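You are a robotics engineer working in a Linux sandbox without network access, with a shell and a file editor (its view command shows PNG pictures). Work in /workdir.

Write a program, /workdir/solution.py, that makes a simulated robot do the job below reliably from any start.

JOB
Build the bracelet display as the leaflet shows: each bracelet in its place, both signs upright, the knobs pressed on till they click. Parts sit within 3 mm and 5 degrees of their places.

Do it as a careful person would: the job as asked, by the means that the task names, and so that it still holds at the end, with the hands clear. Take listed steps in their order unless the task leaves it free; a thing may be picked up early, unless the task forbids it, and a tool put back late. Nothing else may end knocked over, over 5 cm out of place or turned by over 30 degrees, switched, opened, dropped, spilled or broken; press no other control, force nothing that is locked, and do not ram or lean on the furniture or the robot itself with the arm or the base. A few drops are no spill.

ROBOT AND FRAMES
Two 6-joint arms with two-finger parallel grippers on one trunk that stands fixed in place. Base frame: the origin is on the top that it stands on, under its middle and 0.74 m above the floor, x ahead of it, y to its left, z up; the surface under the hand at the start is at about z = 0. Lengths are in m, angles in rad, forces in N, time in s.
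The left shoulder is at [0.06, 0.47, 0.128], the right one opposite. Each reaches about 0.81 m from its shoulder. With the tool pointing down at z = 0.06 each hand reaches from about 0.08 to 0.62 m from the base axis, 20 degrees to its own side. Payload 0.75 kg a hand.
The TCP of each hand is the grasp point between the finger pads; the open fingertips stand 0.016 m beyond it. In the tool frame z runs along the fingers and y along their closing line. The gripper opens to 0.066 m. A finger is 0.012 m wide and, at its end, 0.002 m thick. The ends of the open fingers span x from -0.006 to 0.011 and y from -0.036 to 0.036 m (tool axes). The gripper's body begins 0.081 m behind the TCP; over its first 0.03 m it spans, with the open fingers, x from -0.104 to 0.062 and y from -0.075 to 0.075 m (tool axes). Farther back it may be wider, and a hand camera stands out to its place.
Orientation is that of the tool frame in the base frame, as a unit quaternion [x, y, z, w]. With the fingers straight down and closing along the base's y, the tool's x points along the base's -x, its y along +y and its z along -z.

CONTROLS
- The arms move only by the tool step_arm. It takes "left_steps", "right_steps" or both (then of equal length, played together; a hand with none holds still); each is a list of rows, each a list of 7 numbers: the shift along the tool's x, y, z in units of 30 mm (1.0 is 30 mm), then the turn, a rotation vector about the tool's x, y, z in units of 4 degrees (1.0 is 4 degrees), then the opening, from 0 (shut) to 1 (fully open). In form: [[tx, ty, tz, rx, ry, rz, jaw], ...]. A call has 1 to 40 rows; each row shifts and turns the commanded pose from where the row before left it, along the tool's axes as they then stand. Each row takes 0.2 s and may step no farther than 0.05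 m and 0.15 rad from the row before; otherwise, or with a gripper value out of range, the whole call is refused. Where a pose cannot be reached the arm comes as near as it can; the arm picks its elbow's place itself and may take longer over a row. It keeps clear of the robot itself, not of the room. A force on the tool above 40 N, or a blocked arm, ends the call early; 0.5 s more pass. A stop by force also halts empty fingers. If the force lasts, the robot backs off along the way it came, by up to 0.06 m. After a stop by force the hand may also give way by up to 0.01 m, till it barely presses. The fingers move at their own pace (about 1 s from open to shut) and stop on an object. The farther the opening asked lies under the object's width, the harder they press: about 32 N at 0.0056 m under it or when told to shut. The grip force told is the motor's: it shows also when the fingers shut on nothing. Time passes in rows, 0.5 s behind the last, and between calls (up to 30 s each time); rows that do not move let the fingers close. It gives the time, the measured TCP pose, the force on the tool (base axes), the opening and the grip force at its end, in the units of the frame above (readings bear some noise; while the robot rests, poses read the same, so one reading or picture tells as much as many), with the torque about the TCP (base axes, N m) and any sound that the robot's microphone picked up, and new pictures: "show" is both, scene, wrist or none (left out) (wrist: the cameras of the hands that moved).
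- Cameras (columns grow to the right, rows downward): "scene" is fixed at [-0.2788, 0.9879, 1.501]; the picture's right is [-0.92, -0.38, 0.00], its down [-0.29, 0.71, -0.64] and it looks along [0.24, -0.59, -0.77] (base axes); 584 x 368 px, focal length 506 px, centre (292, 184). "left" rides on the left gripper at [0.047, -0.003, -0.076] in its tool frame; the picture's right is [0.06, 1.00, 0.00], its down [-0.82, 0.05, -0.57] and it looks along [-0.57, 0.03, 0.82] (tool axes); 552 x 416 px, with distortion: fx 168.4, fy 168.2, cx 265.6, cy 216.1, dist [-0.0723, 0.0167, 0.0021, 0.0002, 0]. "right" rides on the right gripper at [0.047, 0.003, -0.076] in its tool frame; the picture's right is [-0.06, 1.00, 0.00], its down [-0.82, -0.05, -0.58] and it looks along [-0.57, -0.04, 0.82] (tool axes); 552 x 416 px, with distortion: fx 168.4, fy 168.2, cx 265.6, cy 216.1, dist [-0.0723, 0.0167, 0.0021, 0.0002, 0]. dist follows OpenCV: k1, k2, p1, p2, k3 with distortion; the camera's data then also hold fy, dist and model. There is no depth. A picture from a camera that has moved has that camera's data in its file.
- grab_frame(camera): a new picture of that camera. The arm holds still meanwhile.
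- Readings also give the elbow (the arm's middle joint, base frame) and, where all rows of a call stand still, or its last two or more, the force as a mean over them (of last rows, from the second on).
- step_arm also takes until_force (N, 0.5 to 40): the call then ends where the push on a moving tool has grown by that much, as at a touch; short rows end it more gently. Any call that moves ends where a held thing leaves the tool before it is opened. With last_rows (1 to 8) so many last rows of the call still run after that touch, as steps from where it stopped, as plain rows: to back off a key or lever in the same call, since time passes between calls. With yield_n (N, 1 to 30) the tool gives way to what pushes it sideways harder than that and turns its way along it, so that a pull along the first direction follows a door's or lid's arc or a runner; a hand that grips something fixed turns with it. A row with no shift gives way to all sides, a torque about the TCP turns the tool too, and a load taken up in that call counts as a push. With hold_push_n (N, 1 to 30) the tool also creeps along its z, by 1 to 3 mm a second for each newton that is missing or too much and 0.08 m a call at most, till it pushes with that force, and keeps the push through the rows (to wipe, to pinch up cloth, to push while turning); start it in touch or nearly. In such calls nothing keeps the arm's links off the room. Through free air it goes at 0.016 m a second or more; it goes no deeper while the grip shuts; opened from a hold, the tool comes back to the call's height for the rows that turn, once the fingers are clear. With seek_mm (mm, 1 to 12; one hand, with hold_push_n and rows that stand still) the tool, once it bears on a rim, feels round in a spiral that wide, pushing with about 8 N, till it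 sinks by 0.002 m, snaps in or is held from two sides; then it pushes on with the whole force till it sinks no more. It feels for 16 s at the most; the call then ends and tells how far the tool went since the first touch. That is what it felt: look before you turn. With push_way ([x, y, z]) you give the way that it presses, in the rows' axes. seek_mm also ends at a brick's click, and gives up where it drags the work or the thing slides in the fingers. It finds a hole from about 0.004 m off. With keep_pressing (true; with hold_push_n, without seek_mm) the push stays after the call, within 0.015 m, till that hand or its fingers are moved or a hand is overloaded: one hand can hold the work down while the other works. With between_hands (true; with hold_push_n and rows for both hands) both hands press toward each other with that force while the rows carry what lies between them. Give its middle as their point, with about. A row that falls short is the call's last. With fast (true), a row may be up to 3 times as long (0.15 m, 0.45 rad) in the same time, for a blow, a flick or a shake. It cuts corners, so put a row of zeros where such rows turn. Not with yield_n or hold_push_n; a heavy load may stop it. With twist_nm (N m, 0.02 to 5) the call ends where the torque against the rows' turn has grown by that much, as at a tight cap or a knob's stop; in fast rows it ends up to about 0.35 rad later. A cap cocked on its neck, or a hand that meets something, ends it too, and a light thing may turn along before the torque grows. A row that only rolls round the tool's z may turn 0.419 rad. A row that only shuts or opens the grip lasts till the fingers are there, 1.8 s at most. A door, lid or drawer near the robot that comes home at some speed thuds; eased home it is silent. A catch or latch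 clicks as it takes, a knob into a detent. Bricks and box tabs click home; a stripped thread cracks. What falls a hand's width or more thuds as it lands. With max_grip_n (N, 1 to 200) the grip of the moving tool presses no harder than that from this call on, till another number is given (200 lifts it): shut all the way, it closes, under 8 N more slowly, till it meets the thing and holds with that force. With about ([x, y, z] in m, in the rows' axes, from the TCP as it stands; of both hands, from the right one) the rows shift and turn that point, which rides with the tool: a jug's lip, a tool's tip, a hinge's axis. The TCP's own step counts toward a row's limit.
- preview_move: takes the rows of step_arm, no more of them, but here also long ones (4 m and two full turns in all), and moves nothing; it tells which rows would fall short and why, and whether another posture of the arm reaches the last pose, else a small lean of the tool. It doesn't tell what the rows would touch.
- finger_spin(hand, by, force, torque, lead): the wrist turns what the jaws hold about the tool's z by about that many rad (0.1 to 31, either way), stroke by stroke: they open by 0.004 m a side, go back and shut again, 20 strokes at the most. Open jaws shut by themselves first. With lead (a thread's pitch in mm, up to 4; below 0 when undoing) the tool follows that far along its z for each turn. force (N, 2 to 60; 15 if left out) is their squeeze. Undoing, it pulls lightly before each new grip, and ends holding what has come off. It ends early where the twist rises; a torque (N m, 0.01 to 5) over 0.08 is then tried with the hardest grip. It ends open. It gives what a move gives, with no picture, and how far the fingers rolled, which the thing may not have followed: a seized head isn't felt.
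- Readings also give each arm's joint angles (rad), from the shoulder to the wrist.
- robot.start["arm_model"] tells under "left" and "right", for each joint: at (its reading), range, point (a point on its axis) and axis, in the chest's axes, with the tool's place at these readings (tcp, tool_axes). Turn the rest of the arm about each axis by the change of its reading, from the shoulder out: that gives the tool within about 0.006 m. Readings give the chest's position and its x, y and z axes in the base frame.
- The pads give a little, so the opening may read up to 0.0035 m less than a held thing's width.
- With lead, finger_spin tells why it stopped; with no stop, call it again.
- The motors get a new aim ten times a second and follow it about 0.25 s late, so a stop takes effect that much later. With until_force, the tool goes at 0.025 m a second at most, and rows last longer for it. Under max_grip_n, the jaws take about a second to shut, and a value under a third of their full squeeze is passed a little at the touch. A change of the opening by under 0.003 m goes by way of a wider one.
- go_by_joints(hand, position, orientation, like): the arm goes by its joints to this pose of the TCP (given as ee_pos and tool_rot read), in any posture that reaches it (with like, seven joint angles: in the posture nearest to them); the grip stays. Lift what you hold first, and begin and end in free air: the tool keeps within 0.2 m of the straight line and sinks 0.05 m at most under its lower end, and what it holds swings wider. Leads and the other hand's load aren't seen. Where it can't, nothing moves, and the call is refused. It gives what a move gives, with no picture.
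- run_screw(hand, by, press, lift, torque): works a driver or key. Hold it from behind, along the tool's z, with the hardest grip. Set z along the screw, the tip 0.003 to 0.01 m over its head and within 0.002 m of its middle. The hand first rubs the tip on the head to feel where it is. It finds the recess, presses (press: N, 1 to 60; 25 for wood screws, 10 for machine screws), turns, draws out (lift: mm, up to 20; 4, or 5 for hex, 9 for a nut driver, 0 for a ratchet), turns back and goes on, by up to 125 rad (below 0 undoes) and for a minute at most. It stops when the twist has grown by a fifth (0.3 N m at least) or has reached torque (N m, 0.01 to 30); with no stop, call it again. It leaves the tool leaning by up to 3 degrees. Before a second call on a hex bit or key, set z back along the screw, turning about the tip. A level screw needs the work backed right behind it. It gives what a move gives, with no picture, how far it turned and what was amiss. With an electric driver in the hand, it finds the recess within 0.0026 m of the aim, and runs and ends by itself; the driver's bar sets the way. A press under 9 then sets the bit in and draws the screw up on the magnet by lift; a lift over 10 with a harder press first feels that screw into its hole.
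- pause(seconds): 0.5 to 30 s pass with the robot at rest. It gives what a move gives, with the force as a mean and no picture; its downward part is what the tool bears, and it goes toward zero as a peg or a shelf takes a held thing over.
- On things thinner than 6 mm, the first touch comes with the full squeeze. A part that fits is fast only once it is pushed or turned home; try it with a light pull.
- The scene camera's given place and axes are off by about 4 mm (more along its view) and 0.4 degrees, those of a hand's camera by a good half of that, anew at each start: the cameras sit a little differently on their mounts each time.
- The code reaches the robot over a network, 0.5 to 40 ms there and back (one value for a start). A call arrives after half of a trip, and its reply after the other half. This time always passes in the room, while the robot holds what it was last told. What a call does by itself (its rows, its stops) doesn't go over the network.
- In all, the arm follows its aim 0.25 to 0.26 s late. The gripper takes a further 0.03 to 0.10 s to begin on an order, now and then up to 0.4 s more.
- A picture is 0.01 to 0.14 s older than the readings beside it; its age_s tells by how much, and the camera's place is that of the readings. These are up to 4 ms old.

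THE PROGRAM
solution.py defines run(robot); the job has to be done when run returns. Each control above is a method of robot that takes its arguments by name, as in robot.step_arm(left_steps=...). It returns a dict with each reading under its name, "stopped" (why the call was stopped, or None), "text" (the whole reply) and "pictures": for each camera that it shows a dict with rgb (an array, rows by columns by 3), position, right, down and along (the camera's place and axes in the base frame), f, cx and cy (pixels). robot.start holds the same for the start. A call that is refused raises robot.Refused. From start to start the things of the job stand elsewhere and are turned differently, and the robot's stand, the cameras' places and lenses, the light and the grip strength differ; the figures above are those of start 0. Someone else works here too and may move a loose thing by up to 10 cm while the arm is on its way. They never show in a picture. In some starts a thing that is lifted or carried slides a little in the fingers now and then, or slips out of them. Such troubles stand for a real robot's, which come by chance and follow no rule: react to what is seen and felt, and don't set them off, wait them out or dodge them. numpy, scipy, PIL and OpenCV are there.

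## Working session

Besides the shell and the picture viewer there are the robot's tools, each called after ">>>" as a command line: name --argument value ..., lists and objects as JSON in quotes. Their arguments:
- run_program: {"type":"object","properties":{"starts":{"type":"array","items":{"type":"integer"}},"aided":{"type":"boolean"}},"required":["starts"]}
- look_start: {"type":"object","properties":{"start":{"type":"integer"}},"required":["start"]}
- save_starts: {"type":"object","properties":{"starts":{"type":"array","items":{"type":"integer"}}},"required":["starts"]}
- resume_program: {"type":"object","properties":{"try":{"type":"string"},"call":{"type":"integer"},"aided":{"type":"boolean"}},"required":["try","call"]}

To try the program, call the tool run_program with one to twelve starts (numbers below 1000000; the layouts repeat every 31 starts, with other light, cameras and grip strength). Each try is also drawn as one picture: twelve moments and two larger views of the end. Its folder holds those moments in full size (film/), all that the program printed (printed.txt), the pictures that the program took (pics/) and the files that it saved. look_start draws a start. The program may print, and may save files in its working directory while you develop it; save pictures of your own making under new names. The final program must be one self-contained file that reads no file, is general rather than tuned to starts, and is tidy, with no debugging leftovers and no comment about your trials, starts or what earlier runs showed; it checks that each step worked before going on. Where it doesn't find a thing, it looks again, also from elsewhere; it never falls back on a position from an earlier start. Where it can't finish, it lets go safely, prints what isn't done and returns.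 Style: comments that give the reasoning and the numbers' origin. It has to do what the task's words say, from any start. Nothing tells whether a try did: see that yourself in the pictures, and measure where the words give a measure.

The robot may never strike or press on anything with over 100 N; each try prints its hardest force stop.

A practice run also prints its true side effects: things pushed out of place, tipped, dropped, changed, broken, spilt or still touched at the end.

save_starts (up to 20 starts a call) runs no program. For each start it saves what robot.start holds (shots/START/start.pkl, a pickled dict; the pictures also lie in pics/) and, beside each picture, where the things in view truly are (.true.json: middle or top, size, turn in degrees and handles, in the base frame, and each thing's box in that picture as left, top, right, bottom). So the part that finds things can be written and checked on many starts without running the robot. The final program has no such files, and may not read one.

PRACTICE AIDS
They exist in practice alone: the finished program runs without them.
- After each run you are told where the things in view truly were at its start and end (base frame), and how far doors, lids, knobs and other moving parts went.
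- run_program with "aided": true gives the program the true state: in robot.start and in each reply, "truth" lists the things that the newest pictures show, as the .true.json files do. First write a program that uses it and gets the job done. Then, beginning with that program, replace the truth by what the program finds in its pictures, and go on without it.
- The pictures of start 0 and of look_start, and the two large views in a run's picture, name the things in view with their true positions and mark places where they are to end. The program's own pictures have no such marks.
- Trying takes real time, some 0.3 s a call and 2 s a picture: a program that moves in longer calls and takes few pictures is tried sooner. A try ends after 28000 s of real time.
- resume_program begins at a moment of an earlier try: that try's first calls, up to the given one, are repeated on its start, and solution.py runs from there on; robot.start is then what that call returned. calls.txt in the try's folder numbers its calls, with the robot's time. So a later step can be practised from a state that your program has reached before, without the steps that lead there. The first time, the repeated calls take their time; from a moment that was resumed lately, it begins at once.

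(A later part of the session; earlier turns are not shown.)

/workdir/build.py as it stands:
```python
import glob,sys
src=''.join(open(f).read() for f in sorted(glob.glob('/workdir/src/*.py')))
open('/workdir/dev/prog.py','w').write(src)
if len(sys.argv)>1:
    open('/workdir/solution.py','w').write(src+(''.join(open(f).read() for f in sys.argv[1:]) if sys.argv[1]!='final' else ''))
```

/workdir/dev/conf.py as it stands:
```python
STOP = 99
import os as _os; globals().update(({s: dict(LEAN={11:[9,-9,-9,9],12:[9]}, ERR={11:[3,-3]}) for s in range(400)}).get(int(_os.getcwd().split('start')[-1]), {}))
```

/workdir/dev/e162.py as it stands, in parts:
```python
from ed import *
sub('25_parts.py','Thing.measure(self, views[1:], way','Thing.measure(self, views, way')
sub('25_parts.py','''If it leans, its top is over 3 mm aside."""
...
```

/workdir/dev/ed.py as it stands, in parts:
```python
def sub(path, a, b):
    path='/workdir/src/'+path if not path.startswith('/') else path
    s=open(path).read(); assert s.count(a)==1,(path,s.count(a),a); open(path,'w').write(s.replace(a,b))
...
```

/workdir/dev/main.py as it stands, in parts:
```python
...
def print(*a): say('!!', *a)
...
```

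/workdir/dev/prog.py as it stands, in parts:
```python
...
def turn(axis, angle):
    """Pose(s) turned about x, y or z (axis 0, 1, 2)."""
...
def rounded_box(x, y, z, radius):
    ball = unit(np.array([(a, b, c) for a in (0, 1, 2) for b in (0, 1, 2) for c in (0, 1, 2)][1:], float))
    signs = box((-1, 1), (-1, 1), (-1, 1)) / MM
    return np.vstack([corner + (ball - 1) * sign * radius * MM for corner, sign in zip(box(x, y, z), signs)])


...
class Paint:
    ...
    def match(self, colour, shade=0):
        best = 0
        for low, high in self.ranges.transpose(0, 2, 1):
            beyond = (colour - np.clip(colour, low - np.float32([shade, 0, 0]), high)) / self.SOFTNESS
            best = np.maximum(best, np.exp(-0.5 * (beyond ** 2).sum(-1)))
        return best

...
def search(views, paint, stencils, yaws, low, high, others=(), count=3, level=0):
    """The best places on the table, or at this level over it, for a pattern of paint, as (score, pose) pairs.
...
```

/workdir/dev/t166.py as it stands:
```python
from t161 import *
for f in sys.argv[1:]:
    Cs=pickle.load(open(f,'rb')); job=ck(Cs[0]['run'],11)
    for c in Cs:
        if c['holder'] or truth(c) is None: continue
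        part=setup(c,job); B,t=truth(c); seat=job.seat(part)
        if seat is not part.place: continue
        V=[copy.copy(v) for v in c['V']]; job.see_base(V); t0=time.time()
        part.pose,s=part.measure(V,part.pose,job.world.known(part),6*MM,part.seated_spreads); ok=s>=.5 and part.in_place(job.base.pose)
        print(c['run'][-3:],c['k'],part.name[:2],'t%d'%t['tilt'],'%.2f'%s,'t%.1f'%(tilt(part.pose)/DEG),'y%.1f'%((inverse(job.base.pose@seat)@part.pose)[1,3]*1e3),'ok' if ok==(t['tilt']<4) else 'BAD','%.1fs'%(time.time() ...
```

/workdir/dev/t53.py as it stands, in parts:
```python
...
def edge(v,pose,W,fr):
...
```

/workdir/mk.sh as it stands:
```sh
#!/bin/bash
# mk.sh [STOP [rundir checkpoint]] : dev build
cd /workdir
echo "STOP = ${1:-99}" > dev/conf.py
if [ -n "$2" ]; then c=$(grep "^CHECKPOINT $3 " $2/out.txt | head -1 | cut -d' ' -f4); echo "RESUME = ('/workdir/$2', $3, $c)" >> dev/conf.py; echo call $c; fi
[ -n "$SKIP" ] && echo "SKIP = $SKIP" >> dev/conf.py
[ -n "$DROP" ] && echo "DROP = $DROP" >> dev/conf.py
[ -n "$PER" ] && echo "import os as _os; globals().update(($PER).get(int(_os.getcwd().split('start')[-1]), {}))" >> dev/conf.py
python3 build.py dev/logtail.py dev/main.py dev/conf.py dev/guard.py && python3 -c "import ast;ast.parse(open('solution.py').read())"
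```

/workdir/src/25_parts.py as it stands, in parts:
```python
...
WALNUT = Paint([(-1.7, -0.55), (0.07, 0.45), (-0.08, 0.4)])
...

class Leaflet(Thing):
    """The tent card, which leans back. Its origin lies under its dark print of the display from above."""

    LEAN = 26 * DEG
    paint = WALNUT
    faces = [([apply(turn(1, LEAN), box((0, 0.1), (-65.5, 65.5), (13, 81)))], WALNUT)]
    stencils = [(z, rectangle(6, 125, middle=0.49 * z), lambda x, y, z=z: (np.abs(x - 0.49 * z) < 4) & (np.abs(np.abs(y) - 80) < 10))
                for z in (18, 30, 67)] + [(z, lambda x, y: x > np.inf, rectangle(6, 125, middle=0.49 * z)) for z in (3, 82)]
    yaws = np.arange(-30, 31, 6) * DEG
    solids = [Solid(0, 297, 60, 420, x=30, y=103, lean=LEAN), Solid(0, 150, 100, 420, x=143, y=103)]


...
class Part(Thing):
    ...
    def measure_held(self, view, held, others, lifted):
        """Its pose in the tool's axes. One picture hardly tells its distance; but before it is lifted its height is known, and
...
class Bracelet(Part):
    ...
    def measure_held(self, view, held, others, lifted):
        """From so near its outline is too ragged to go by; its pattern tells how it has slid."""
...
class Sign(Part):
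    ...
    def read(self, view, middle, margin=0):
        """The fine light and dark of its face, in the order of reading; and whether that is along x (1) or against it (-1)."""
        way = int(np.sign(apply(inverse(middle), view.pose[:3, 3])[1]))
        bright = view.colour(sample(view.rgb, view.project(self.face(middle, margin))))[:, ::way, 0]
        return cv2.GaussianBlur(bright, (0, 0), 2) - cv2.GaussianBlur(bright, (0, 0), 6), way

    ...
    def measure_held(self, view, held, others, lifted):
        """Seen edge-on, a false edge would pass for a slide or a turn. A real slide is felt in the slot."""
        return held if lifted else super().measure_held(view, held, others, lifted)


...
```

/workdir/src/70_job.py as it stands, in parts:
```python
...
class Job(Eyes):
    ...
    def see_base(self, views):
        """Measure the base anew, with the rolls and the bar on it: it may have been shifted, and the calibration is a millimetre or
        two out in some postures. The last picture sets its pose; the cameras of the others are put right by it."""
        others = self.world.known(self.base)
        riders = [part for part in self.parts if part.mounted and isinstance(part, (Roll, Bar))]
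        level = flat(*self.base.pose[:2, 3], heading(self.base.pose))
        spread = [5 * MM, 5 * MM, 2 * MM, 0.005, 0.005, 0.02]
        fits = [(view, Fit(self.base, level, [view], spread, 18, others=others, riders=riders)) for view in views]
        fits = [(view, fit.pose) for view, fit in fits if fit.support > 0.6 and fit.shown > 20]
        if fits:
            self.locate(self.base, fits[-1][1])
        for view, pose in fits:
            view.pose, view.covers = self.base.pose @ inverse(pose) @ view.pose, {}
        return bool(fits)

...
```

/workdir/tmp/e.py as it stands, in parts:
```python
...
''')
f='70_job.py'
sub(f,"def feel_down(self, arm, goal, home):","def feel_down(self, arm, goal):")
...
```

```bash
cd /workdir/dev; cat > e164.py <<'E'
from ed import *
sub('25_parts.py','''        """Seen edge-on, a false edge would pass for a slide or a turn. A real slide is felt in the slot."""
        return held if lifted else super().measure_held(view, held, others, lifted)''','''        """Seen edge-on, a false edge would pass for a slide or a turn; a real slide is felt in the slot. Held by its edges, it is
        centred along the slot by the fingers, and a rail's edge would pass for its foot."""
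        return held if lifted or view.opening > self.size[0] / 2 else super().measure_held(view, held, others, lifted)''')
sub('25_parts.py','''class Leaflet(Thing):''','''class Rim(Thing):
    """The base's rounded upper edge. Where a side shows in the hand's shadow, its lower edge fades and this one would pass for it."""

    place, faces = np.eye(4), [([rounded_box((-60, 60), (-115, 115), (14.8, 21.2), 3.2)], WALNUT)]


class Leaflet(Thing):''')
sub('70_job.py','''isinstance(part, (Roll, Bar))]
''','''isinstance(part, (Roll, Bar))]
        if all(part.mounted or isinstance(part, Sign) for part in self.parts):      # at the price slot the camera is past the edge
            riders.append(Rim("rim"))
''')
E
python3 e164.py; cd ..; python3 build.py; awk 'length>136' src/*.py; python3 - <<'E'
import re,glob,numpy as np
R=[]
for f in sorted(glob.glob('/workdir/runs/0[345]*/out.txt')):
    L=open(f).read().split('\n'); edge=False; price=False
    for i,l in enumerate(L):
        if re.match(r'(price|header) c',l): edge=l.startswith('price') and ' g0 ' in l and 'relay' not in l
        if l.startswith('CHECK'): edge=False
        if edge and l.startswith(' feel') and L[i+1].startswith(' release'):
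            z=float(re.search(r'\[(.*?)\]',L[i+1]).group(1).split()[2]); inj=any('ERR' in x for x in L[i-6:i])
            look=[x for x in L[i+2:i+8] if x.startswith(' look')]
            if look and ' T[' in look[0] and not inj:
                t=re.search(r't(\d+)$',look[0]); t=int(t.group(1)) if t else 0; sl=[x for x in L[i+2:i+8] if x.startswith(' letters')]
                kind='ok' if t<3 else 'fell' if t>20 else 'slant' if sl and abs(float(max(sl,key=lambda x:x.split()[1]).split()[2]))>2.5 else 'lean'
                R.append((kind,z,l.split()[-1].strip('o'),f.split('/')[3]))
for k in('ok','lean','slant','fell'): print(k,sorted(r[1] for r in R if r[0]==k))
print([(r[3],r[0],r[1],r[2]) for r in R if r[0]!='ok'])
E
ls tmp/sg_056_*.pkl | xargs -P2 -n5 python3 dev/t166.py > tmp/t166.txt; grep -c ok tmp/t166.txt; grep BAD tmp/t166.txt
```

```text
ok [-1.9, -1.8, -1.6, -1.6, -1.6, -1.5, -1.4, -1.4, -1.2, -1.2, -1.2, -1.1, -1.1, -1.1, -1.1, -1.0, -1.0, -1.0, -0.9, -0.8, -0.8, -0.8, -0.8, -0.8, -0.7, -0.7, -0.7, -0.6, -0.6, -0.6, -0.6, -0.6, -0.5, -0.5, -0.5, -0.5, -0.5, -0.5, -0.5, -0.5, -0.4, -0.4, -0.4, -0.3, -0.3, -0.3, -0.3, -0.3, -0.3, -0.1, -0.1, -0.1, -0.1, -0.1, -0.0, -0.0, -0.0, 0.0, 0.0, 0.0, 0.1, 0.1, 0.1, 0.1, 0.1, 0.1, 0.2, 0.2, 0.2, 0.2, 0.2, 0.3, 0.3, 0.3, 0.3, 0.3, 0.3, 0.4, 0.4, 0.4, 0.4, 0.4, 0.5, 0.5, 0.5, 0.6, 0.6, 0.6, 0.6, 0.6, 0.6, 0.6, 0.7, 0.8, 0.8, 0.8, 0.8, 0.8, 0.9, 0.9, 0.9, 0.9, 0.9, 1.0, 1.0, 1.1, 1.2, 1.2, 1.3, 1.4, 1.4, 1.5, 1.5, 1.6, 1.6, 1.8, 1.8, 2.4, 2.6, 2.7, 2.9, 3.2, 3.5, 3.6, 3.7, 4.3, 4.9, 5.0, 5.5, 13.7]
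lean [-1.7, -0.3, 1.6, 2.4, 2.4, 2.6, 2.8, 2.9, 2.9, 3.0, 3.0, 3.0, 3.3, 3.4, 3.4, 3.6, 3.6, 3.6, 4.5, 4.6, 5.1]
slant [2.2, 2.5, 3.0, 3.2, 4.0, 4.5, 4.8, 4.8, 5.2, 5.4]
fell [-0.7, 5.5]
[('037_start1', 'lean', 3.6, '3'), ('037_start13', 'lean', 3.3, '3'), ('037_start13', 'lean', 3.0, '3'), ('037_start13', 'lean', 1.6, '3'), ('037_start13', 'lean', 2.9, '3'), ('037_start14', 'lean', 2.6, '3'), ('037_start14', 'lean', 3.0, '3'), ('037_start15', 'lean', 3.6, '3'), ('037_start3', 'lean', 2.4, '3'), ('037_start3', 'lean', 2.8, '3'), ('037_start5', 'lean', 3.4, '3'), ('037_start8', 'lean', 3.4, '3'), ('037_start8', 'lean', 2.9, '3'), ('037_start9', 'lean', 3.0, '3'), ('038_start27', 'lean', -0.3, '3'), ('039_start12', 'lean', 4.5, '5'), ('039_start27', 'lean', 4.6, '5'), ('039_start3', 'lean', 5.1, '5'), ('040_start12', 'slant', 3.2, '4'), ('056_start282', 'slant', 5.2, '5'), ('056_start282', 'fell', -0.7, '3'), ('056_start286', 'slant', 2.5, '3'), ('056_start287', 'slant', 3.0, '3'), ('056_start287', 'slant', 4.8, '5'), ('056_start337', 'lean', 2.4, '3'), ('057_start275', 'lean', -1.7, '5'), ('057_start282', 'slant', 5.4, '5'), ('057_start282', 'slant', 4.5, '4'), ('057_start282', 'lean', 3.6, '5'), ('057_start285', 'slant', 2.2, '4'), ('057_start287', 'slant', 4.0, '4'), ('057_start291', 'fell', 5.5, '5'), ('057_start368', 'slant', 4.8, '5')]
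154
275 101 pr t0 0.57 t6.0 y2.4 BAD 0.2s
275 105 pr t0 0.50 t0.1 y-0.4 BAD 0.2s
```

```bash
cd /workdir; rm -rf src_v14; cp -r src src_v14; python3 build.py final; cp solution.py tmp/solution_v14.py; PER="{s: dict(LEAN={11:[9,-9,-9]}, ERR={11:[3]}) for s in range(500)}" ./mk.sh; tail -3 solution.py | cut -c1-120; rm -f runs/056_*/log.pkl; df -h /workdir | tail -1
```

```text
    try: _run(robot)
    except Exception as e:
        say(traceback.format_exc()); _print('EXC', repr(e)[:100])
/dev/vda        252G   16G   66G  20% /
```

>>> run_program --starts '[275,399,430,461,291,353,384,320,313,347]' --aided true

```text
start 275: the program ran to its end; ended at 1427 s after 1157 calls; force stops 0; side effects: none; picture: runs/058_start275/film.png
truly, at the start (base frame, m): display base middle [0.355, -0.027, 0.022], turned 85.0 degrees; display roll middle [0.265, 0.197, 0.049], turned -77.0 degrees; display roll middle [0.238, -0.188, 0.049], turned 147.0 degrees; purple bracelet middle [0.128, -0.215, 0.009], turned 21.0 degrees; teal bracelet middle [0.169, 0.138, 0.009], turned 115.0 degrees; pink bracelet middle [0.379, -0.334, 0.009], turned -8.0 degrees; yellow bracelet middle [0.571, 0.184, 0.009], turned 1.0 degrees; white bracelet middle [0.401, 0.206, 0.009], turned -178.0 degrees; grey bracelet middle [0.52, -0.345, 0.009], turned 5.0 degrees; top bar middle [0.129, -0.024, 0.01], turned -44.0 degrees; header sign middle [0.221, -0.366, 0.035], turned -72.0 degrees; price sign middle [0.165, -0.385, 0.03], turned -72.0 degrees; brass knob middle [0.494, -0.082, 0.011], turned -77.0 degrees; brass knob middle [0.474, 0.079, 0.011], turned 158.0 degrees; bar rest middle [0.224, -0.069, 0.006], turned -71.0 degrees; hand crank middle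 [0.404, 0.32, 0.031], turned -180.0 degrees
truly, at the end (base frame, m): display base middle [0.355, -0.028, 0.022], turned 85.0 degrees; display roll middle [0.347, 0.035, 0.071], turned 141.0 degrees; display roll middle [0.335, -0.089, 0.071], turned -47.0 degrees; purple bracelet middle [0.339, -0.087, 0.031], turned 20.0 degrees; teal bracelet middle [0.35, 0.033, 0.031], turned -30.0 degrees; pink bracelet middle [0.339, -0.089, 0.049], turned -5.0 degrees; yellow bracelet middle [0.35, 0.034, 0.049], turned -5.0 degrees; white bracelet middle [0.338, -0.09, 0.067], turned -31.0 degrees; grey bracelet middle [0.35, 0.036, 0.067], turned 20.0 degrees; top bar middle [0.342, -0.027, 0.11], turned -95.0 degrees; header sign middle [0.342, -0.028, 0.135], turned -95.0 degrees; price sign middle [0.399, -0.032, 0.042], turned -95.0 degrees; brass knob middle [0.335, -0.089, 0.121], turned -58.0 degrees; brass knob middle [0.347, 0.035, 0.121], turned 155.0 degrees; cover plate middle [0.26, 0.397, 0.013], turned -90.0 degrees; sign holder middle [0.193, -0.375, 0.01], turned -71.0 degrees

start 399: the program ran to its end; ended at 919 s after 724 calls; force stops 0; side effects: none; picture: runs/058_start399/film.png
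truly, at the start (base frame, m): display base middle [0.355, -0.027, 0.022], turned 85.0 degrees; display roll middle [0.265, 0.197, 0.049], turned -77.0 degrees; display roll middle [0.237, -0.188, 0.049], turned 147.0 degrees; purple bracelet middle [0.128, -0.215, 0.009], turned 21.0 degrees; teal bracelet middle [0.169, 0.138, 0.009], turned 115.0 degrees; pink bracelet middle [0.379, -0.334, 0.009], turned -8.0 degrees; yellow bracelet middle [0.571, 0.184, 0.009], turned 1.0 degrees; white bracelet middle [0.401, 0.206, 0.009], turned -178.0 degrees; grey bracelet middle [0.519, -0.345, 0.009], turned 5.0 degrees; top bar middle [0.129, -0.024, 0.01], turned -44.0 degrees; header sign middle [0.221, -0.366, 0.035], turned -72.0 degrees; price sign middle [0.164, -0.385, 0.03], turned -72.0 degrees; brass knob middle [0.494, -0.082, 0.011], turned -77.0 degrees; brass knob middle [0.474, 0.079, 0.011], turned 158.0 degrees; bar rest middle [0.224, -0.069, 0.006], turned -71.0 degrees; hand crank middle [0.404, 0.32, 0.031], turned -180.0 degrees
truly, at the end (base frame, m): display base middle [0.356, -0.027, 0.022], turned 85.0 degrees; display roll middle [0.346, 0.036, 0.071], turned 139.0 degrees; display roll middle [0.337, -0.087, 0.071], turned -37.0 degrees; purple bracelet middle [0.34, -0.086, 0.031], turned 20.0 degrees; teal bracelet middle [0.349, 0.034, 0.031], turned -30.0 degrees; pink bracelet middle [0.34, -0.087, 0.049], turned -4.0 degrees; yellow bracelet middle [0.349, 0.035, 0.049], turned -5.0 degrees; white bracelet middle [0.338, -0.087, 0.067], turned -30.0 degrees; grey bracelet middle [0.349, 0.037, 0.067], turned 21.0 degrees; top bar middle [0.342, -0.026, 0.11], turned -94.0 degrees; header sign middle [0.342, -0.026, 0.135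], turned -94.0 degrees; price sign middle [0.4, -0.029, 0.042], turned 85.0 degrees; brass knob middle [0.337, -0.087, 0.121], turned -59.0 degrees; brass knob middle [0.346, 0.036, 0.121], turned 145.0 degrees; cover plate middle [0.26, 0.397, 0.013], turned -90.0 degrees; sign holder middle [0.192, -0.376, 0.01], turned -71.0 degrees

start 430: the program ran to its end; ended at 1072 s after 853 calls; force stops 0; side effects: none; picture: runs/058_start430/film.png
truly, at the start (base frame, m): display base middle [0.355, -0.027, 0.022], turned 85.0 degrees; display roll middle [0.265, 0.197, 0.049], turned -77.0 degrees; display roll middle [0.238, -0.188, 0.049], turned 147.0 degrees; purple bracelet middle [0.128, -0.215, 0.009], turned 21.0 degrees; teal bracelet middle [0.169, 0.138, 0.009], turned 115.0 degrees; pink bracelet middle [0.379, -0.334, 0.009], turned -8.0 degrees; yellow bracelet middle [0.571, 0.184, 0.009], turned 1.0 degrees; white bracelet middle [0.401, 0.206, 0.009], turned -178.0 degrees; grey bracelet middle [0.52, -0.345, 0.009], turned 5.0 degrees; top bar middle [0.129, -0.024, 0.01], turned -44.0 degrees; header sign middle [0.221, -0.366, 0.035], turned -72.0 degrees; price sign middle [0.165, -0.385, 0.03], turned -72.0 degrees; brass knob middle [0.494, -0.082, 0.011], turned -77.0 degrees; brass knob middle [0.474, 0.079, 0.011], turned 158.0 degrees; bar rest middle [0.224, -0.069, 0.006], turned -71.0 degrees; hand crank middle [0.404, 0.32, 0.031], turned -180.0 degrees
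truly, at the end (base frame, m): display base middle [0.355, -0.027, 0.022], turned 85.0 degrees; display roll middle [0.346, 0.036, 0.071], turned 145.0 degrees; display roll middle [0.336, -0.088, 0.071], turned -46.0 degrees; purple bracelet middle [0.339, -0.088, 0.031], turned 22.0 degrees; teal bracelet middle [0.349, 0.033, 0.031], turned -29.0 degrees; pink bracelet middle [0.34, -0.088, 0.049], turned -5.0 degrees; yellow bracelet middle [0.35, 0.036, 0.049], turned -5.0 degrees; white bracelet middle [0.339, -0.089, 0.067], turned -30.0 degrees; grey bracelet middle [0.349, 0.037, 0.067], turned 21.0 degrees; top bar middle [0.341, -0.025, 0.11], turned -95.0 degrees; header sign middle [0.341, -0.024, 0.135], turned -94.0 degrees; price sign middle [0.399, -0.03, 0.042], turned 85.0 degrees; brass knob middle [0.336, -0.088, 0.121], turned -51.0 degrees; brass knob middle [0.346, 0.036, 0.121], turned 155.0 degrees; cover plate middle [0.26, 0.397, 0.013], turned -90.0 degrees; sign holder middle [0.193, -0.375, 0.01], turned -72.0 degrees

start 461: the program ran to its end; ended at 1365 s after 1134 calls; force stops 0; side effects: none; picture: runs/058_start461/film.png
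truly, at the start (base frame, m): display base middle [0.355, -0.027, 0.022], turned 85.0 degrees; display roll middle [0.265, 0.197, 0.049], turned -77.0 degrees; display roll middle [0.238, -0.188, 0.049], turned 147.0 degrees; purple bracelet middle [0.128, -0.215, 0.009], turned 21.0 degrees; teal bracelet middle [0.169, 0.138, 0.009], turned 115.0 degrees; pink bracelet middle [0.379, -0.334, 0.009], turned -8.0 degrees; yellow bracelet middle [0.571, 0.184, 0.009], turned 1.0 degrees; white bracelet middle [0.401, 0.206, 0.009], turned -178.0 degrees; grey bracelet middle [0.52, -0.345, 0.009], turned 5.0 degrees; top bar middle [0.129, -0.024, 0.01], turned -44.0 degrees; header sign middle [0.221, -0.366, 0.035], turned -72.0 degrees; price sign middle [0.165, -0.385, 0.03], turned -72.0 degrees; brass knob middle [0.494, -0.082, 0.011], turned -77.0 degrees; brass knob middle [0.474, 0.079, 0.011], turned 158.0 degrees; bar rest middle [0.224, -0.069, 0.006], turned -71.0 degrees; leaflet middle [0.629, -0.08, 0.133], turned -90.0 degrees
truly, at the end (base frame, m): display base middle [0.355, -0.027, 0.022], turned 85.0 degrees; display roll middle [0.346, 0.036, 0.071], turned 146.0 degrees; display roll middle [0.336, -0.088, 0.071], turned -42.0 degrees; purple bracelet middle [0.339, -0.087, 0.031], turned 19.0 degrees; teal bracelet middle [0.349, 0.034, 0.031], turned -30.0 degrees; pink bracelet middle [0.339, -0.088, 0.049], turned -5.0 degrees; yellow bracelet middle [0.35, 0.034, 0.049], turned -6.0 degrees; white bracelet middle [0.338, -0.088, 0.067], turned -31.0 degrees; grey bracelet middle [0.349, 0.036, 0.067], turned 20.0 degrees; top bar middle [0.341, -0.026, 0.11], turned -95.0 degrees; header sign middle [0.34, -0.025, 0.135], turned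 -95.0 degrees; price sign middle [0.399, -0.03, 0.042], turned 85.0 degrees; brass knob middle [0.336, -0.088, 0.121], turned -53.0 degrees; brass knob middle [0.346, 0.036, 0.121], turned 164.0 degrees; cover plate middle [0.26, 0.397, 0.013], turned -90.0 degrees; sign holder middle [0.195, -0.374, 0.01], turned -73.0 degrees

start 291: the program ran to its end; ended at 964 s after 749 calls; force stops 0; side effects: none; picture: runs/058_start291/film.png
truly, at the start (base frame, m): display base middle [0.378, -0.14, 0.022], turned -175.0 degrees; display roll middle [0.073, -0.117, 0.049], turned -176.0 degrees; display roll middle [0.197, -0.459, 0.049], turned 99.0 degrees; purple bracelet middle [0.096, -0.336, 0.009], turned -167.0 degrees; teal bracelet middle [0.261, 0.015, 0.009], turned -107.0 degrees; pink bracelet middle [0.373, -0.289, 0.009], turned -48.0 degrees; yellow bracelet middle [0.448, 0.002, 0.009], turned 70.0 degrees; white bracelet middle [0.512, 0.114, 0.009], turned 97.0 degrees; grey bracelet middle [0.378, -0.48, 0.009], turned -19.0 degrees; top bar middle [0.12, 0.081, 0.01], turned -12.0 degrees; header sign middle [0.261, -0.359, 0.035], turned -96.0 degrees; price sign middle [0.201, -0.353, 0.03], turned -96.0 degrees; brass knob middle [0.336, 0.071, 0.011], turned 74.0 degrees; brass knob middle [0.334, 0.005, 0.011], turned -162.0 degrees; hand crank middle [0.404, 0.22, 0.031], turned -180.0 degrees; sign holder middle [0.231, -0.356, 0.01], turned -96.0 degrees
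truly, at the end (base frame, m): display base middle [0.378, -0.14, 0.022], turned -175.0 degrees; display roll middle [0.441, -0.149, 0.071], turned 101.0 degrees; display roll middle [0.318, -0.159, 0.071], turned 11.0 degrees; purple bracelet middle [0.44, -0.146, 0.031], turned 120.0 degrees; teal bracelet middle [0.318, -0.156, 0.031], turned 70.0 degrees; pink bracelet middle [0.441, -0.147, 0.049], turned 95.0 degrees; yellow bracelet middle [0.317, -0.155, 0.049], turned 94.0 degrees; white bracelet middle [0.442, -0.147, 0.067], turned 70.0 degrees; grey bracelet middle [0.316, -0.156, 0.067], turned 120.0 degrees; top bar middle [0.38, -0.154, 0.11], turned -175.0 degrees; header sign middle [0.381, -0.154, 0.135], turned 5.0 degrees; price sign middle [0.376, -0.096, 0.042], turned 5.0 degrees; brass knob middle [0.441, -0.149, 0.121], turned 18.0 degrees; brass knob middle [0.318, -0.159, 0.121], turned 139.0 degrees; sign holder middle [0.232, -0.355, 0.01], turned -97.0 degrees; twister base middle [0.315, 0.54, 0.029], turned -90.0 degrees

start 353: the program ran to its end; ended at 990 s after 805 calls; force stops 0; side effects: none; picture: runs/058_start353/film.png
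truly, at the start (base frame, m): display base middle [0.378, -0.14, 0.022], turned -175.0 degrees; display roll middle [0.073, -0.117, 0.049], turned -176.0 degrees; display roll middle [0.197, -0.459, 0.049], turned 99.0 degrees; purple bracelet middle [0.096, -0.336, 0.009], turned -167.0 degrees; teal bracelet middle [0.261, 0.015, 0.009], turned -107.0 degrees; pink bracelet middle [0.373, -0.289, 0.009], turned -48.0 degrees; yellow bracelet middle [0.448, 0.002, 0.009], turned 70.0 degrees; white bracelet middle [0.512, 0.114, 0.009], turned 97.0 degrees; grey bracelet middle [0.378, -0.48, 0.009], turned -19.0 degrees; top bar middle [0.12, 0.081, 0.01], turned -12.0 degrees; header sign middle [0.261, -0.359, 0.035], turned -96.0 degrees; price sign middle [0.201, -0.353, 0.03], turned -96.0 degrees; brass knob middle [0.336, 0.071, 0.011], turned 74.0 degrees; brass knob middle [0.334, 0.005, 0.011], turned -162.0 degrees; sign holder middle [0.231, -0.356, 0.01], turned -96.0 degrees; bar rest middle [0.21, -0.18, 0.006], turned -90.0 degrees
truly, at the end (base frame, m): display base middle [0.378, -0.14, 0.022], turned -175.0 degrees; display roll middle [0.441, -0.15, 0.071], turned 102.0 degrees; display roll middle [0.317, -0.159, 0.071], turned 11.0 degrees; purple bracelet middle [0.439, -0.148, 0.031], turned 120.0 degrees; teal bracelet middle [0.318, -0.155, 0.031], turned 69.0 degrees; pink bracelet middle [0.44, -0.147, 0.049], turned 95.0 degrees; yellow bracelet middle [0.317, -0.157, 0.049], turned 95.0 degrees; white bracelet middle [0.442, -0.147, 0.067], turned 69.0 degrees; grey bracelet middle [0.316, -0.157, 0.067], turned 119.0 degrees; top bar middle [0.379, -0.155, 0.11], turned -176.0 degrees; header sign middle [0.38, -0.154,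 0.135], turned 4.0 degrees; price sign middle [0.373, -0.097, 0.042], turned 5.0 degrees; brass knob middle [0.441, -0.15, 0.121], turned 21.0 degrees; brass knob middle [0.317, -0.159, 0.121], turned 142.0 degrees; sign holder middle [0.23, -0.357, 0.01], turned -97.0 degrees; twister base middle [0.315, 0.54, 0.029], turned -90.0 degrees

start 384: the program ran to its end; ended at 1260 s after 1047 calls; force stops 0; side effects: none; picture: runs/058_start384/film.png
truly, at the start (base frame, m): display base middle [0.378, -0.14, 0.022], turned -175.0 degrees; display roll middle [0.073, -0.117, 0.049], turned -176.0 degrees; display roll middle [0.197, -0.459, 0.049], turned 99.0 degrees; purple bracelet middle [0.096, -0.336, 0.009], turned -167.0 degrees; teal bracelet middle [0.261, 0.015, 0.009], turned -107.0 degrees; pink bracelet middle [0.373, -0.289, 0.009], turned -48.0 degrees; yellow bracelet middle [0.448, 0.002, 0.009], turned 70.0 degrees; white bracelet middle [0.512, 0.114, 0.009], turned 97.0 degrees; grey bracelet middle [0.378, -0.48, 0.009], turned -19.0 degrees; top bar middle [0.12, 0.081, 0.01], turned -12.0 degrees; header sign middle [0.261, -0.359, 0.035], turned -96.0 degrees; price sign middle [0.201, -0.353, 0.03], turned -96.0 degrees; brass knob middle [0.336, 0.071, 0.011], turned 74.0 degrees; brass knob middle [0.334, 0.005, 0.011], turned -162.0 degrees; bar rest middle [0.21, -0.18, 0.006], turned -90.0 degrees; hand crank middle [0.404, 0.22, 0.031], turned -180.0 degrees
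truly, at the end (base frame, m): display base middle [0.377, -0.143, 0.022], turned -175.0 degrees; display roll middle [0.44, -0.151, 0.071], turned 106.0 degrees; display roll middle [0.316, -0.162, 0.071], turned 13.0 degrees; purple bracelet middle [0.439, -0.148, 0.031], turned 121.0 degrees; teal bracelet middle [0.316, -0.159, 0.031], turned 69.0 degrees; pink bracelet middle [0.439, -0.148, 0.049], turned 95.0 degrees; yellow bracelet middle [0.317, -0.159, 0.049], turned 95.0 degrees; white bracelet middle [0.441, -0.147, 0.067], turned 70.0 degrees; grey bracelet middle [0.315, -0.16, 0.067], turned 121.0 degrees; top bar middle [0.378, -0.156, 0.11], turned -175.0 degrees; header sign middle [0.378, -0.156, 0.135], turned 5.0 degrees; price sign middle [0.372, -0.1, 0.042], turned 5.0 degrees; brass knob middle [0.44, -0.151, 0.121], turned 24.0 degrees; brass knob middle [0.316, -0.162, 0.121], turned 150.0 degrees; sign holder middle [0.232, -0.356, 0.01], turned -97.0 degrees; twister base middle [0.315, 0.54, 0.029], turned -90.0 degrees

start 320: the program ran to its end; ended at 1139 s after 932 calls; force stops 0; side effects: none; picture: runs/058_start320/film.png
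truly, at the start (base frame, m): display base middle [0.393, -0.067, 0.022], turned 1.0 degrees; display roll middle [0.467, 0.248, 0.049], turned -164.0 degrees; display roll middle [0.446, -0.357, 0.049], turned -96.0 degrees; purple bracelet middle [0.088, -0.33, 0.009], turned 113.0 degrees; teal bracelet middle [0.203, 0.084, 0.009], turned -43.0 degrees; pink bracelet middle [0.376, -0.207, 0.009], turned -46.0 degrees; yellow bracelet middle [0.467, 0.096, 0.009], turned -96.0 degrees; white bracelet middle [0.357, 0.101, 0.009], turned -128.0 degrees; grey bracelet middle [0.364, -0.341, 0.009], turned -66.0 degrees; top bar middle [0.161, -0.102, 0.01], turned -91.0 degrees; header sign middle [0.268, -0.303, 0.035], turned -93.0 degrees; price sign middle [0.208, -0.3, 0.03], turned -93.0 degrees; brass knob middle [0.137, 0.257, 0.011], turned -119.0 degrees; brass knob middle [0.256, 0.179, 0.011], turned 55.0 degrees; hand crank middle [0.404, 0.32, 0.031], turned -180.0 degrees; sign holder middle [0.238, -0.301, 0.01], turned -93.0 degrees
truly, at the end (base frame, m): display base middle [0.394, -0.067, 0.022], turned 2.0 degrees; display roll middle [0.455, -0.051, 0.071], turned 89.0 degrees; display roll middle [0.331, -0.054, 0.071], turned 0.0 degrees; purple bracelet middle [0.332, -0.058, 0.031], turned -64.0 degrees; teal bracelet middle [0.453, -0.054, 0.031], turned -115.0 degrees; pink bracelet middle [0.331, -0.058, 0.049], turned -88.0 degrees; yellow bracelet middle [0.457, -0.055, 0.049], turned -88.0 degrees; white bracelet middle [0.331, -0.059, 0.067], turned -113.0 degrees; grey bracelet middle [0.455, -0.055, 0.067], turned -63.0 degrees; top bar middle [0.393, -0.053, 0.11], turned 2.0 degrees; header sign middle [0.392, -0.053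, 0.135], turned -178.0 degrees; price sign middle [0.394, -0.11, 0.042], turned -178.0 degrees; brass knob middle [0.455, -0.051, 0.121], turned 63.0 degrees; brass knob middle [0.331, -0.054, 0.121], turned 151.0 degrees; cover plate middle [0.26, 0.397, 0.013], turned -90.0 degrees; cord hook middle [0.39, 0.425, 0.029], turned -90.0 degrees

start 313: the program ran to its end; ended at 870 s after 710 calls; force stops 0; side effects: none; picture: runs/058_start313/film.png
truly, at the start (base frame, m): display base middle [0.329, -0.089, 0.022], turned -84.0 degrees; display roll middle [0.222, 0.217, 0.049], turned -112.0 degrees; display roll middle [0.396, -0.26, 0.049], turned -112.0 degrees; purple bracelet middle [0.331, -0.434, 0.009], turned -174.0 degrees; teal bracelet middle [0.078, 0.119, 0.009], turned -17.0 degrees; pink bracelet middle [0.052, -0.219, 0.009], turned -169.0 degrees; yellow bracelet middle [0.422, 0.236, 0.009], turned 167.0 degrees; white bracelet middle [0.184, 0.094, 0.009], turned -127.0 degrees; grey bracelet middle [0.21, -0.285, 0.009], turned 164.0 degrees; top bar middle [0.153, -0.136, 0.022], turned -169.0 degrees; header sign middle [0.239, -0.398, 0.035], turned -66.0 degrees; price sign middle [0.185, -0.423, 0.03], turned -66.0 degrees; brass knob middle [0.1, 0.024, 0.011], turned -13.0 degrees; brass knob middle [0.143, 0.004, 0.011], turned 83.0 degrees; leaflet middle [0.581, -0.116, 0.133], turned -89.0 degrees; bar rest middle [0.164, -0.091, 0.006], turned -92.0 degrees
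truly, at the end (base frame, m): display base middle [0.325, -0.089, 0.022], turned -87.0 degrees; display roll middle [0.335, -0.027, 0.071], turned -85.0 degrees; display roll middle [0.343, -0.15, 0.071], turned -115.0 degrees; purple bracelet middle [0.333, -0.028, 0.031], turned -152.0 degrees; teal bracelet middle [0.34, -0.149, 0.031], turned 158.0 degrees; pink bracelet middle [0.333, -0.027, 0.049], turned -176.0 degrees; yellow bracelet middle [0.34, -0.151, 0.049], turned -177.0 degrees; white bracelet middle [0.333, -0.026, 0.067], turned 159.0 degrees; grey bracelet middle [0.341, -0.152, 0.067], turned -151.0 degrees; top bar middle [0.339, -0.088, 0.11], turned -87.0 degrees; header sign middle [0.339, -0.087, 0.135], turned 93.0 degrees; price sign middle [0.281, -0.092, 0.042], turned 93.0 degrees; brass knob middle [0.335, -0.027, 0.121], turned -84.0 degrees; brass knob middle [0.343, -0.15, 0.121], turned 89.0 degrees; cord hook middle [0.34, 0.475, 0.029], turned -90.0 degrees; cord hook middle [0.34, 0.425, 0.029], turned -90.0 degrees

start 347: the program ran to its end; ended at 1040 s after 844 calls; force stops 0; side effects: none; picture: runs/058_start347/film.png
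truly, at the start (base frame, m): display base middle [0.385, -0.048, 0.022], turned -125.0 degrees; display roll middle [0.492, 0.243, 0.049], turned 49.0 degrees; display roll middle [0.412, -0.464, 0.049], turned -138.0 degrees; purple bracelet middle [0.054, -0.173, 0.009], turned 36.0 degrees; teal bracelet middle [0.104, 0.254, 0.009], turned -94.0 degrees; pink bracelet middle [0.464, -0.29, 0.009], turned -7.0 degrees; yellow bracelet middle [0.331, 0.159, 0.009], turned -12.0 degrees; white bracelet middle [0.228, 0.163, 0.009], turned 92.0 degrees; grey bracelet middle [0.289, -0.264, 0.009], turned 105.0 degrees; top bar middle [0.105, 0.075, 0.01], turned -98.0 degrees; header sign middle [0.203, -0.357, 0.035], turned -82.0 degrees; brass knob middle [0.449, 0.143, 0.011], turned 46.0 degrees; brass knob middle [0.133, -0.047, 0.011], turned 96.0 degrees; hand crank middle [0.404, 0.32, 0.031], turned -180.0 degrees; cord hook middle [0.39, 0.375, 0.029], turned -90.0 degrees; sign holder middle [0.173, -0.361, 0.01], turned -82.0 degrees
truly, at the end (base frame, m): display base middle [0.385, -0.048, 0.022], turned -125.0 degrees; display roll middle [0.432, -0.005, 0.071], turned 6.0 degrees; display roll middle [0.361, -0.107, 0.071], turned -164.0 degrees; purple bracelet middle [0.428, -0.005, 0.031], turned 170.0 degrees; teal bracelet middle [0.358, -0.103, 0.031], turned 119.0 degrees; pink bracelet middle [0.43, -0.004, 0.049], turned 145.0 degrees; yellow bracelet middle [0.358, -0.105, 0.049], turned 145.0 degrees; white bracelet middle [0.431, -0.003, 0.067], turned 120.0 degrees; grey bracelet middle [0.357, -0.107, 0.067], turned 170.0 degrees; top bar middle [0.397, -0.056, 0.11], turned -125.0 degrees; header sign middle [0.397, -0.056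, 0.135], turned 55.0 degrees; price sign middle [0.349, -0.022, 0.042], turned 55.0 degrees; brass knob middle [0.432, -0.005, 0.121], turned 84.0 degrees; brass knob middle [0.361, -0.107, 0.121], turned 62.0 degrees; cover plate middle [0.26, 0.397, 0.013], turned -90.0 degrees; cord hook middle [0.39, 0.425, 0.029], turned -90.0 degrees
```

```bash
cd /workdir; python3 build.py final; cmp solution.py tmp/solution_v14.py && echo same; wc solution.py; python3 -c "import ast;ast.parse(open('solution.py').read())"; grep -h VERDICT runs/058_*/out.txt | cut -c1-300; grep -n "truth\|open(" solution.py | head
```

```text
same
  2109  16045 120114 solution.py
VERDICT disp 0.8/0/0/0 disp 0.5/0/-0/0 purp? teal 1.1/0/0/0 pink 0.4/0/0/0 yell 0.9/0/0/0 whit 0.2/0/-1/0 grey 0.7/0/0/0 top  1.0/0/0/0 bras 0.8/0/0/0 bras 0.5/0/-0/0 pric 0.4/0/0/0 head 1.5/0/0/0
VERDICT disp 0.5/0/0/0 disp 0.6/0/0/0 purp 0.5/0/0/0 teal 0.7/0/0/0 pink 1.5/0/0/0 yell 1.4/0/-1/0 whit 1.3/0/0/0 grey 0.8/0/0/0 top  0.8/0/0/0 bras 0.5/0/-0/0 bras 0.6/0/-0/0 pric 1.9/0/0/0 head 1.8/0/0/0
VERDICT disp 1.0/0/0/0 disp 0.8/0/0/0 purp 0.3/0/0/0 teal 0.6/0/0/0 pink 0.5/0/1/0 yell 1.0/0/0/0 whit 0.7/0/1/0 grey 1.4/0/1/0 top  0.3/0/0/0 bras 1.0/0/0/0 bras 0.8/0/-0/0 pric 0.8/0/0/0 head 1.3/0/0/0
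VERDICT disp 1.3/0/-0/0 disp 0.5/0/-0/0 purp 0.9/0/-1/0 teal 1.3/0/-2/0 pink 0.7/0/0/0 yell 1.8/0/0/0 whit 1.2/0/0/0 grey 2.4/0/0/0 top  0.5/0/0/0 bras 1.3/0/-0/0 bras 0.5/0/0/0 pric 2.1/0/0/0 head 1.5/0/0/0
VERDICT disp 0.2/0/-0/0 disp 0.2/0/0/0 purp 1.1/0/0/0 teal 1.9/0/-1/0 pink 0.6/0/0/0 yell 0.5/0/0/0 whit 0.6/0/-0/0 grey 1.2/0/0/0 top  0.5/0/0/0 bras 0.2/0/-0/0 bras 0.2/0/0/0 pric 0.7/0/0/0 head 0.5/0/0/0
VERDICT disp 1.5/0/0/0 disp 0.6/0/0/0 purp 2.1/0/0/0 teal 1.6/0/-1/0 pink 1.6/0/0/0 yell 0.7/0/0/0 whit 1.3/0/-1/0 grey 0.3/0/-1/0 top  1.1/0/-1/0 bras 1.5/0/0/0 bras 0.6/0/0/0 pric 1.7/0/0/0 head 0.8/0/-1/0
VERDICT disp 0.5/0/-0/0 disp 0.6/0/-0/0 purp 1.1/0/1/0 teal 1.6/0/-1/0 pink 0.9/0/0/0 yell 0.9/0/0/0 whit 1.7/0/0/0 grey 0.2/0/1/0 top  1.0/0/0/0 bras 0.5/0/0/0 bras 0.6/0/-0/0 pric 1.7/0/0/0 head 1.0/0/0/0
VERDICT disp 0.6/0/-0/0 disp 1.5/0/-0/0 purp 0.7/0/0/0 teal 1.2/0/0/0 pink 0.8/0/1/0 yell 1.6/0/0/0 whit 2.4/0/0/0 grey 1.3/0/1/0 top  0.2/0/1/0 bras 0.6/0/0/0 bras 1.5/0/0/0 pric 1.9/0/0/0 head 0.2/0/1/0
VERDICT disp 0.6/0/0/0 disp 0.5/0/0/0 purp 1.7/0/2/0 teal 1.5/0/1/0 pink 1.4/0/0/0 yell 0.6/0/0/0 whit 0.8/0/0/0 grey 0.3/0/1/0 top  0.8/0/0/0 bras 0.6/0/-0/0 bras 0.5/0/-0/0 pric 0.9/0/0/0 head 1.8/0/1/0
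VERDICT disp 0.6/0/-0/0 disp 0.5/0/0/0 purp 0.7/0/-1/0 teal 0.5/0/0/0 pink 0.4/0/0/0 yell 1.8/0/-1/0 whit 1.1/0/-1/0 grey 1.0/0/0/0 top  0.2/0/0/0 bras 0.6/0/-0/0 bras 0.5/0/0/0 pric 0.9/0/0/0 head 1.3/0/0/0
```

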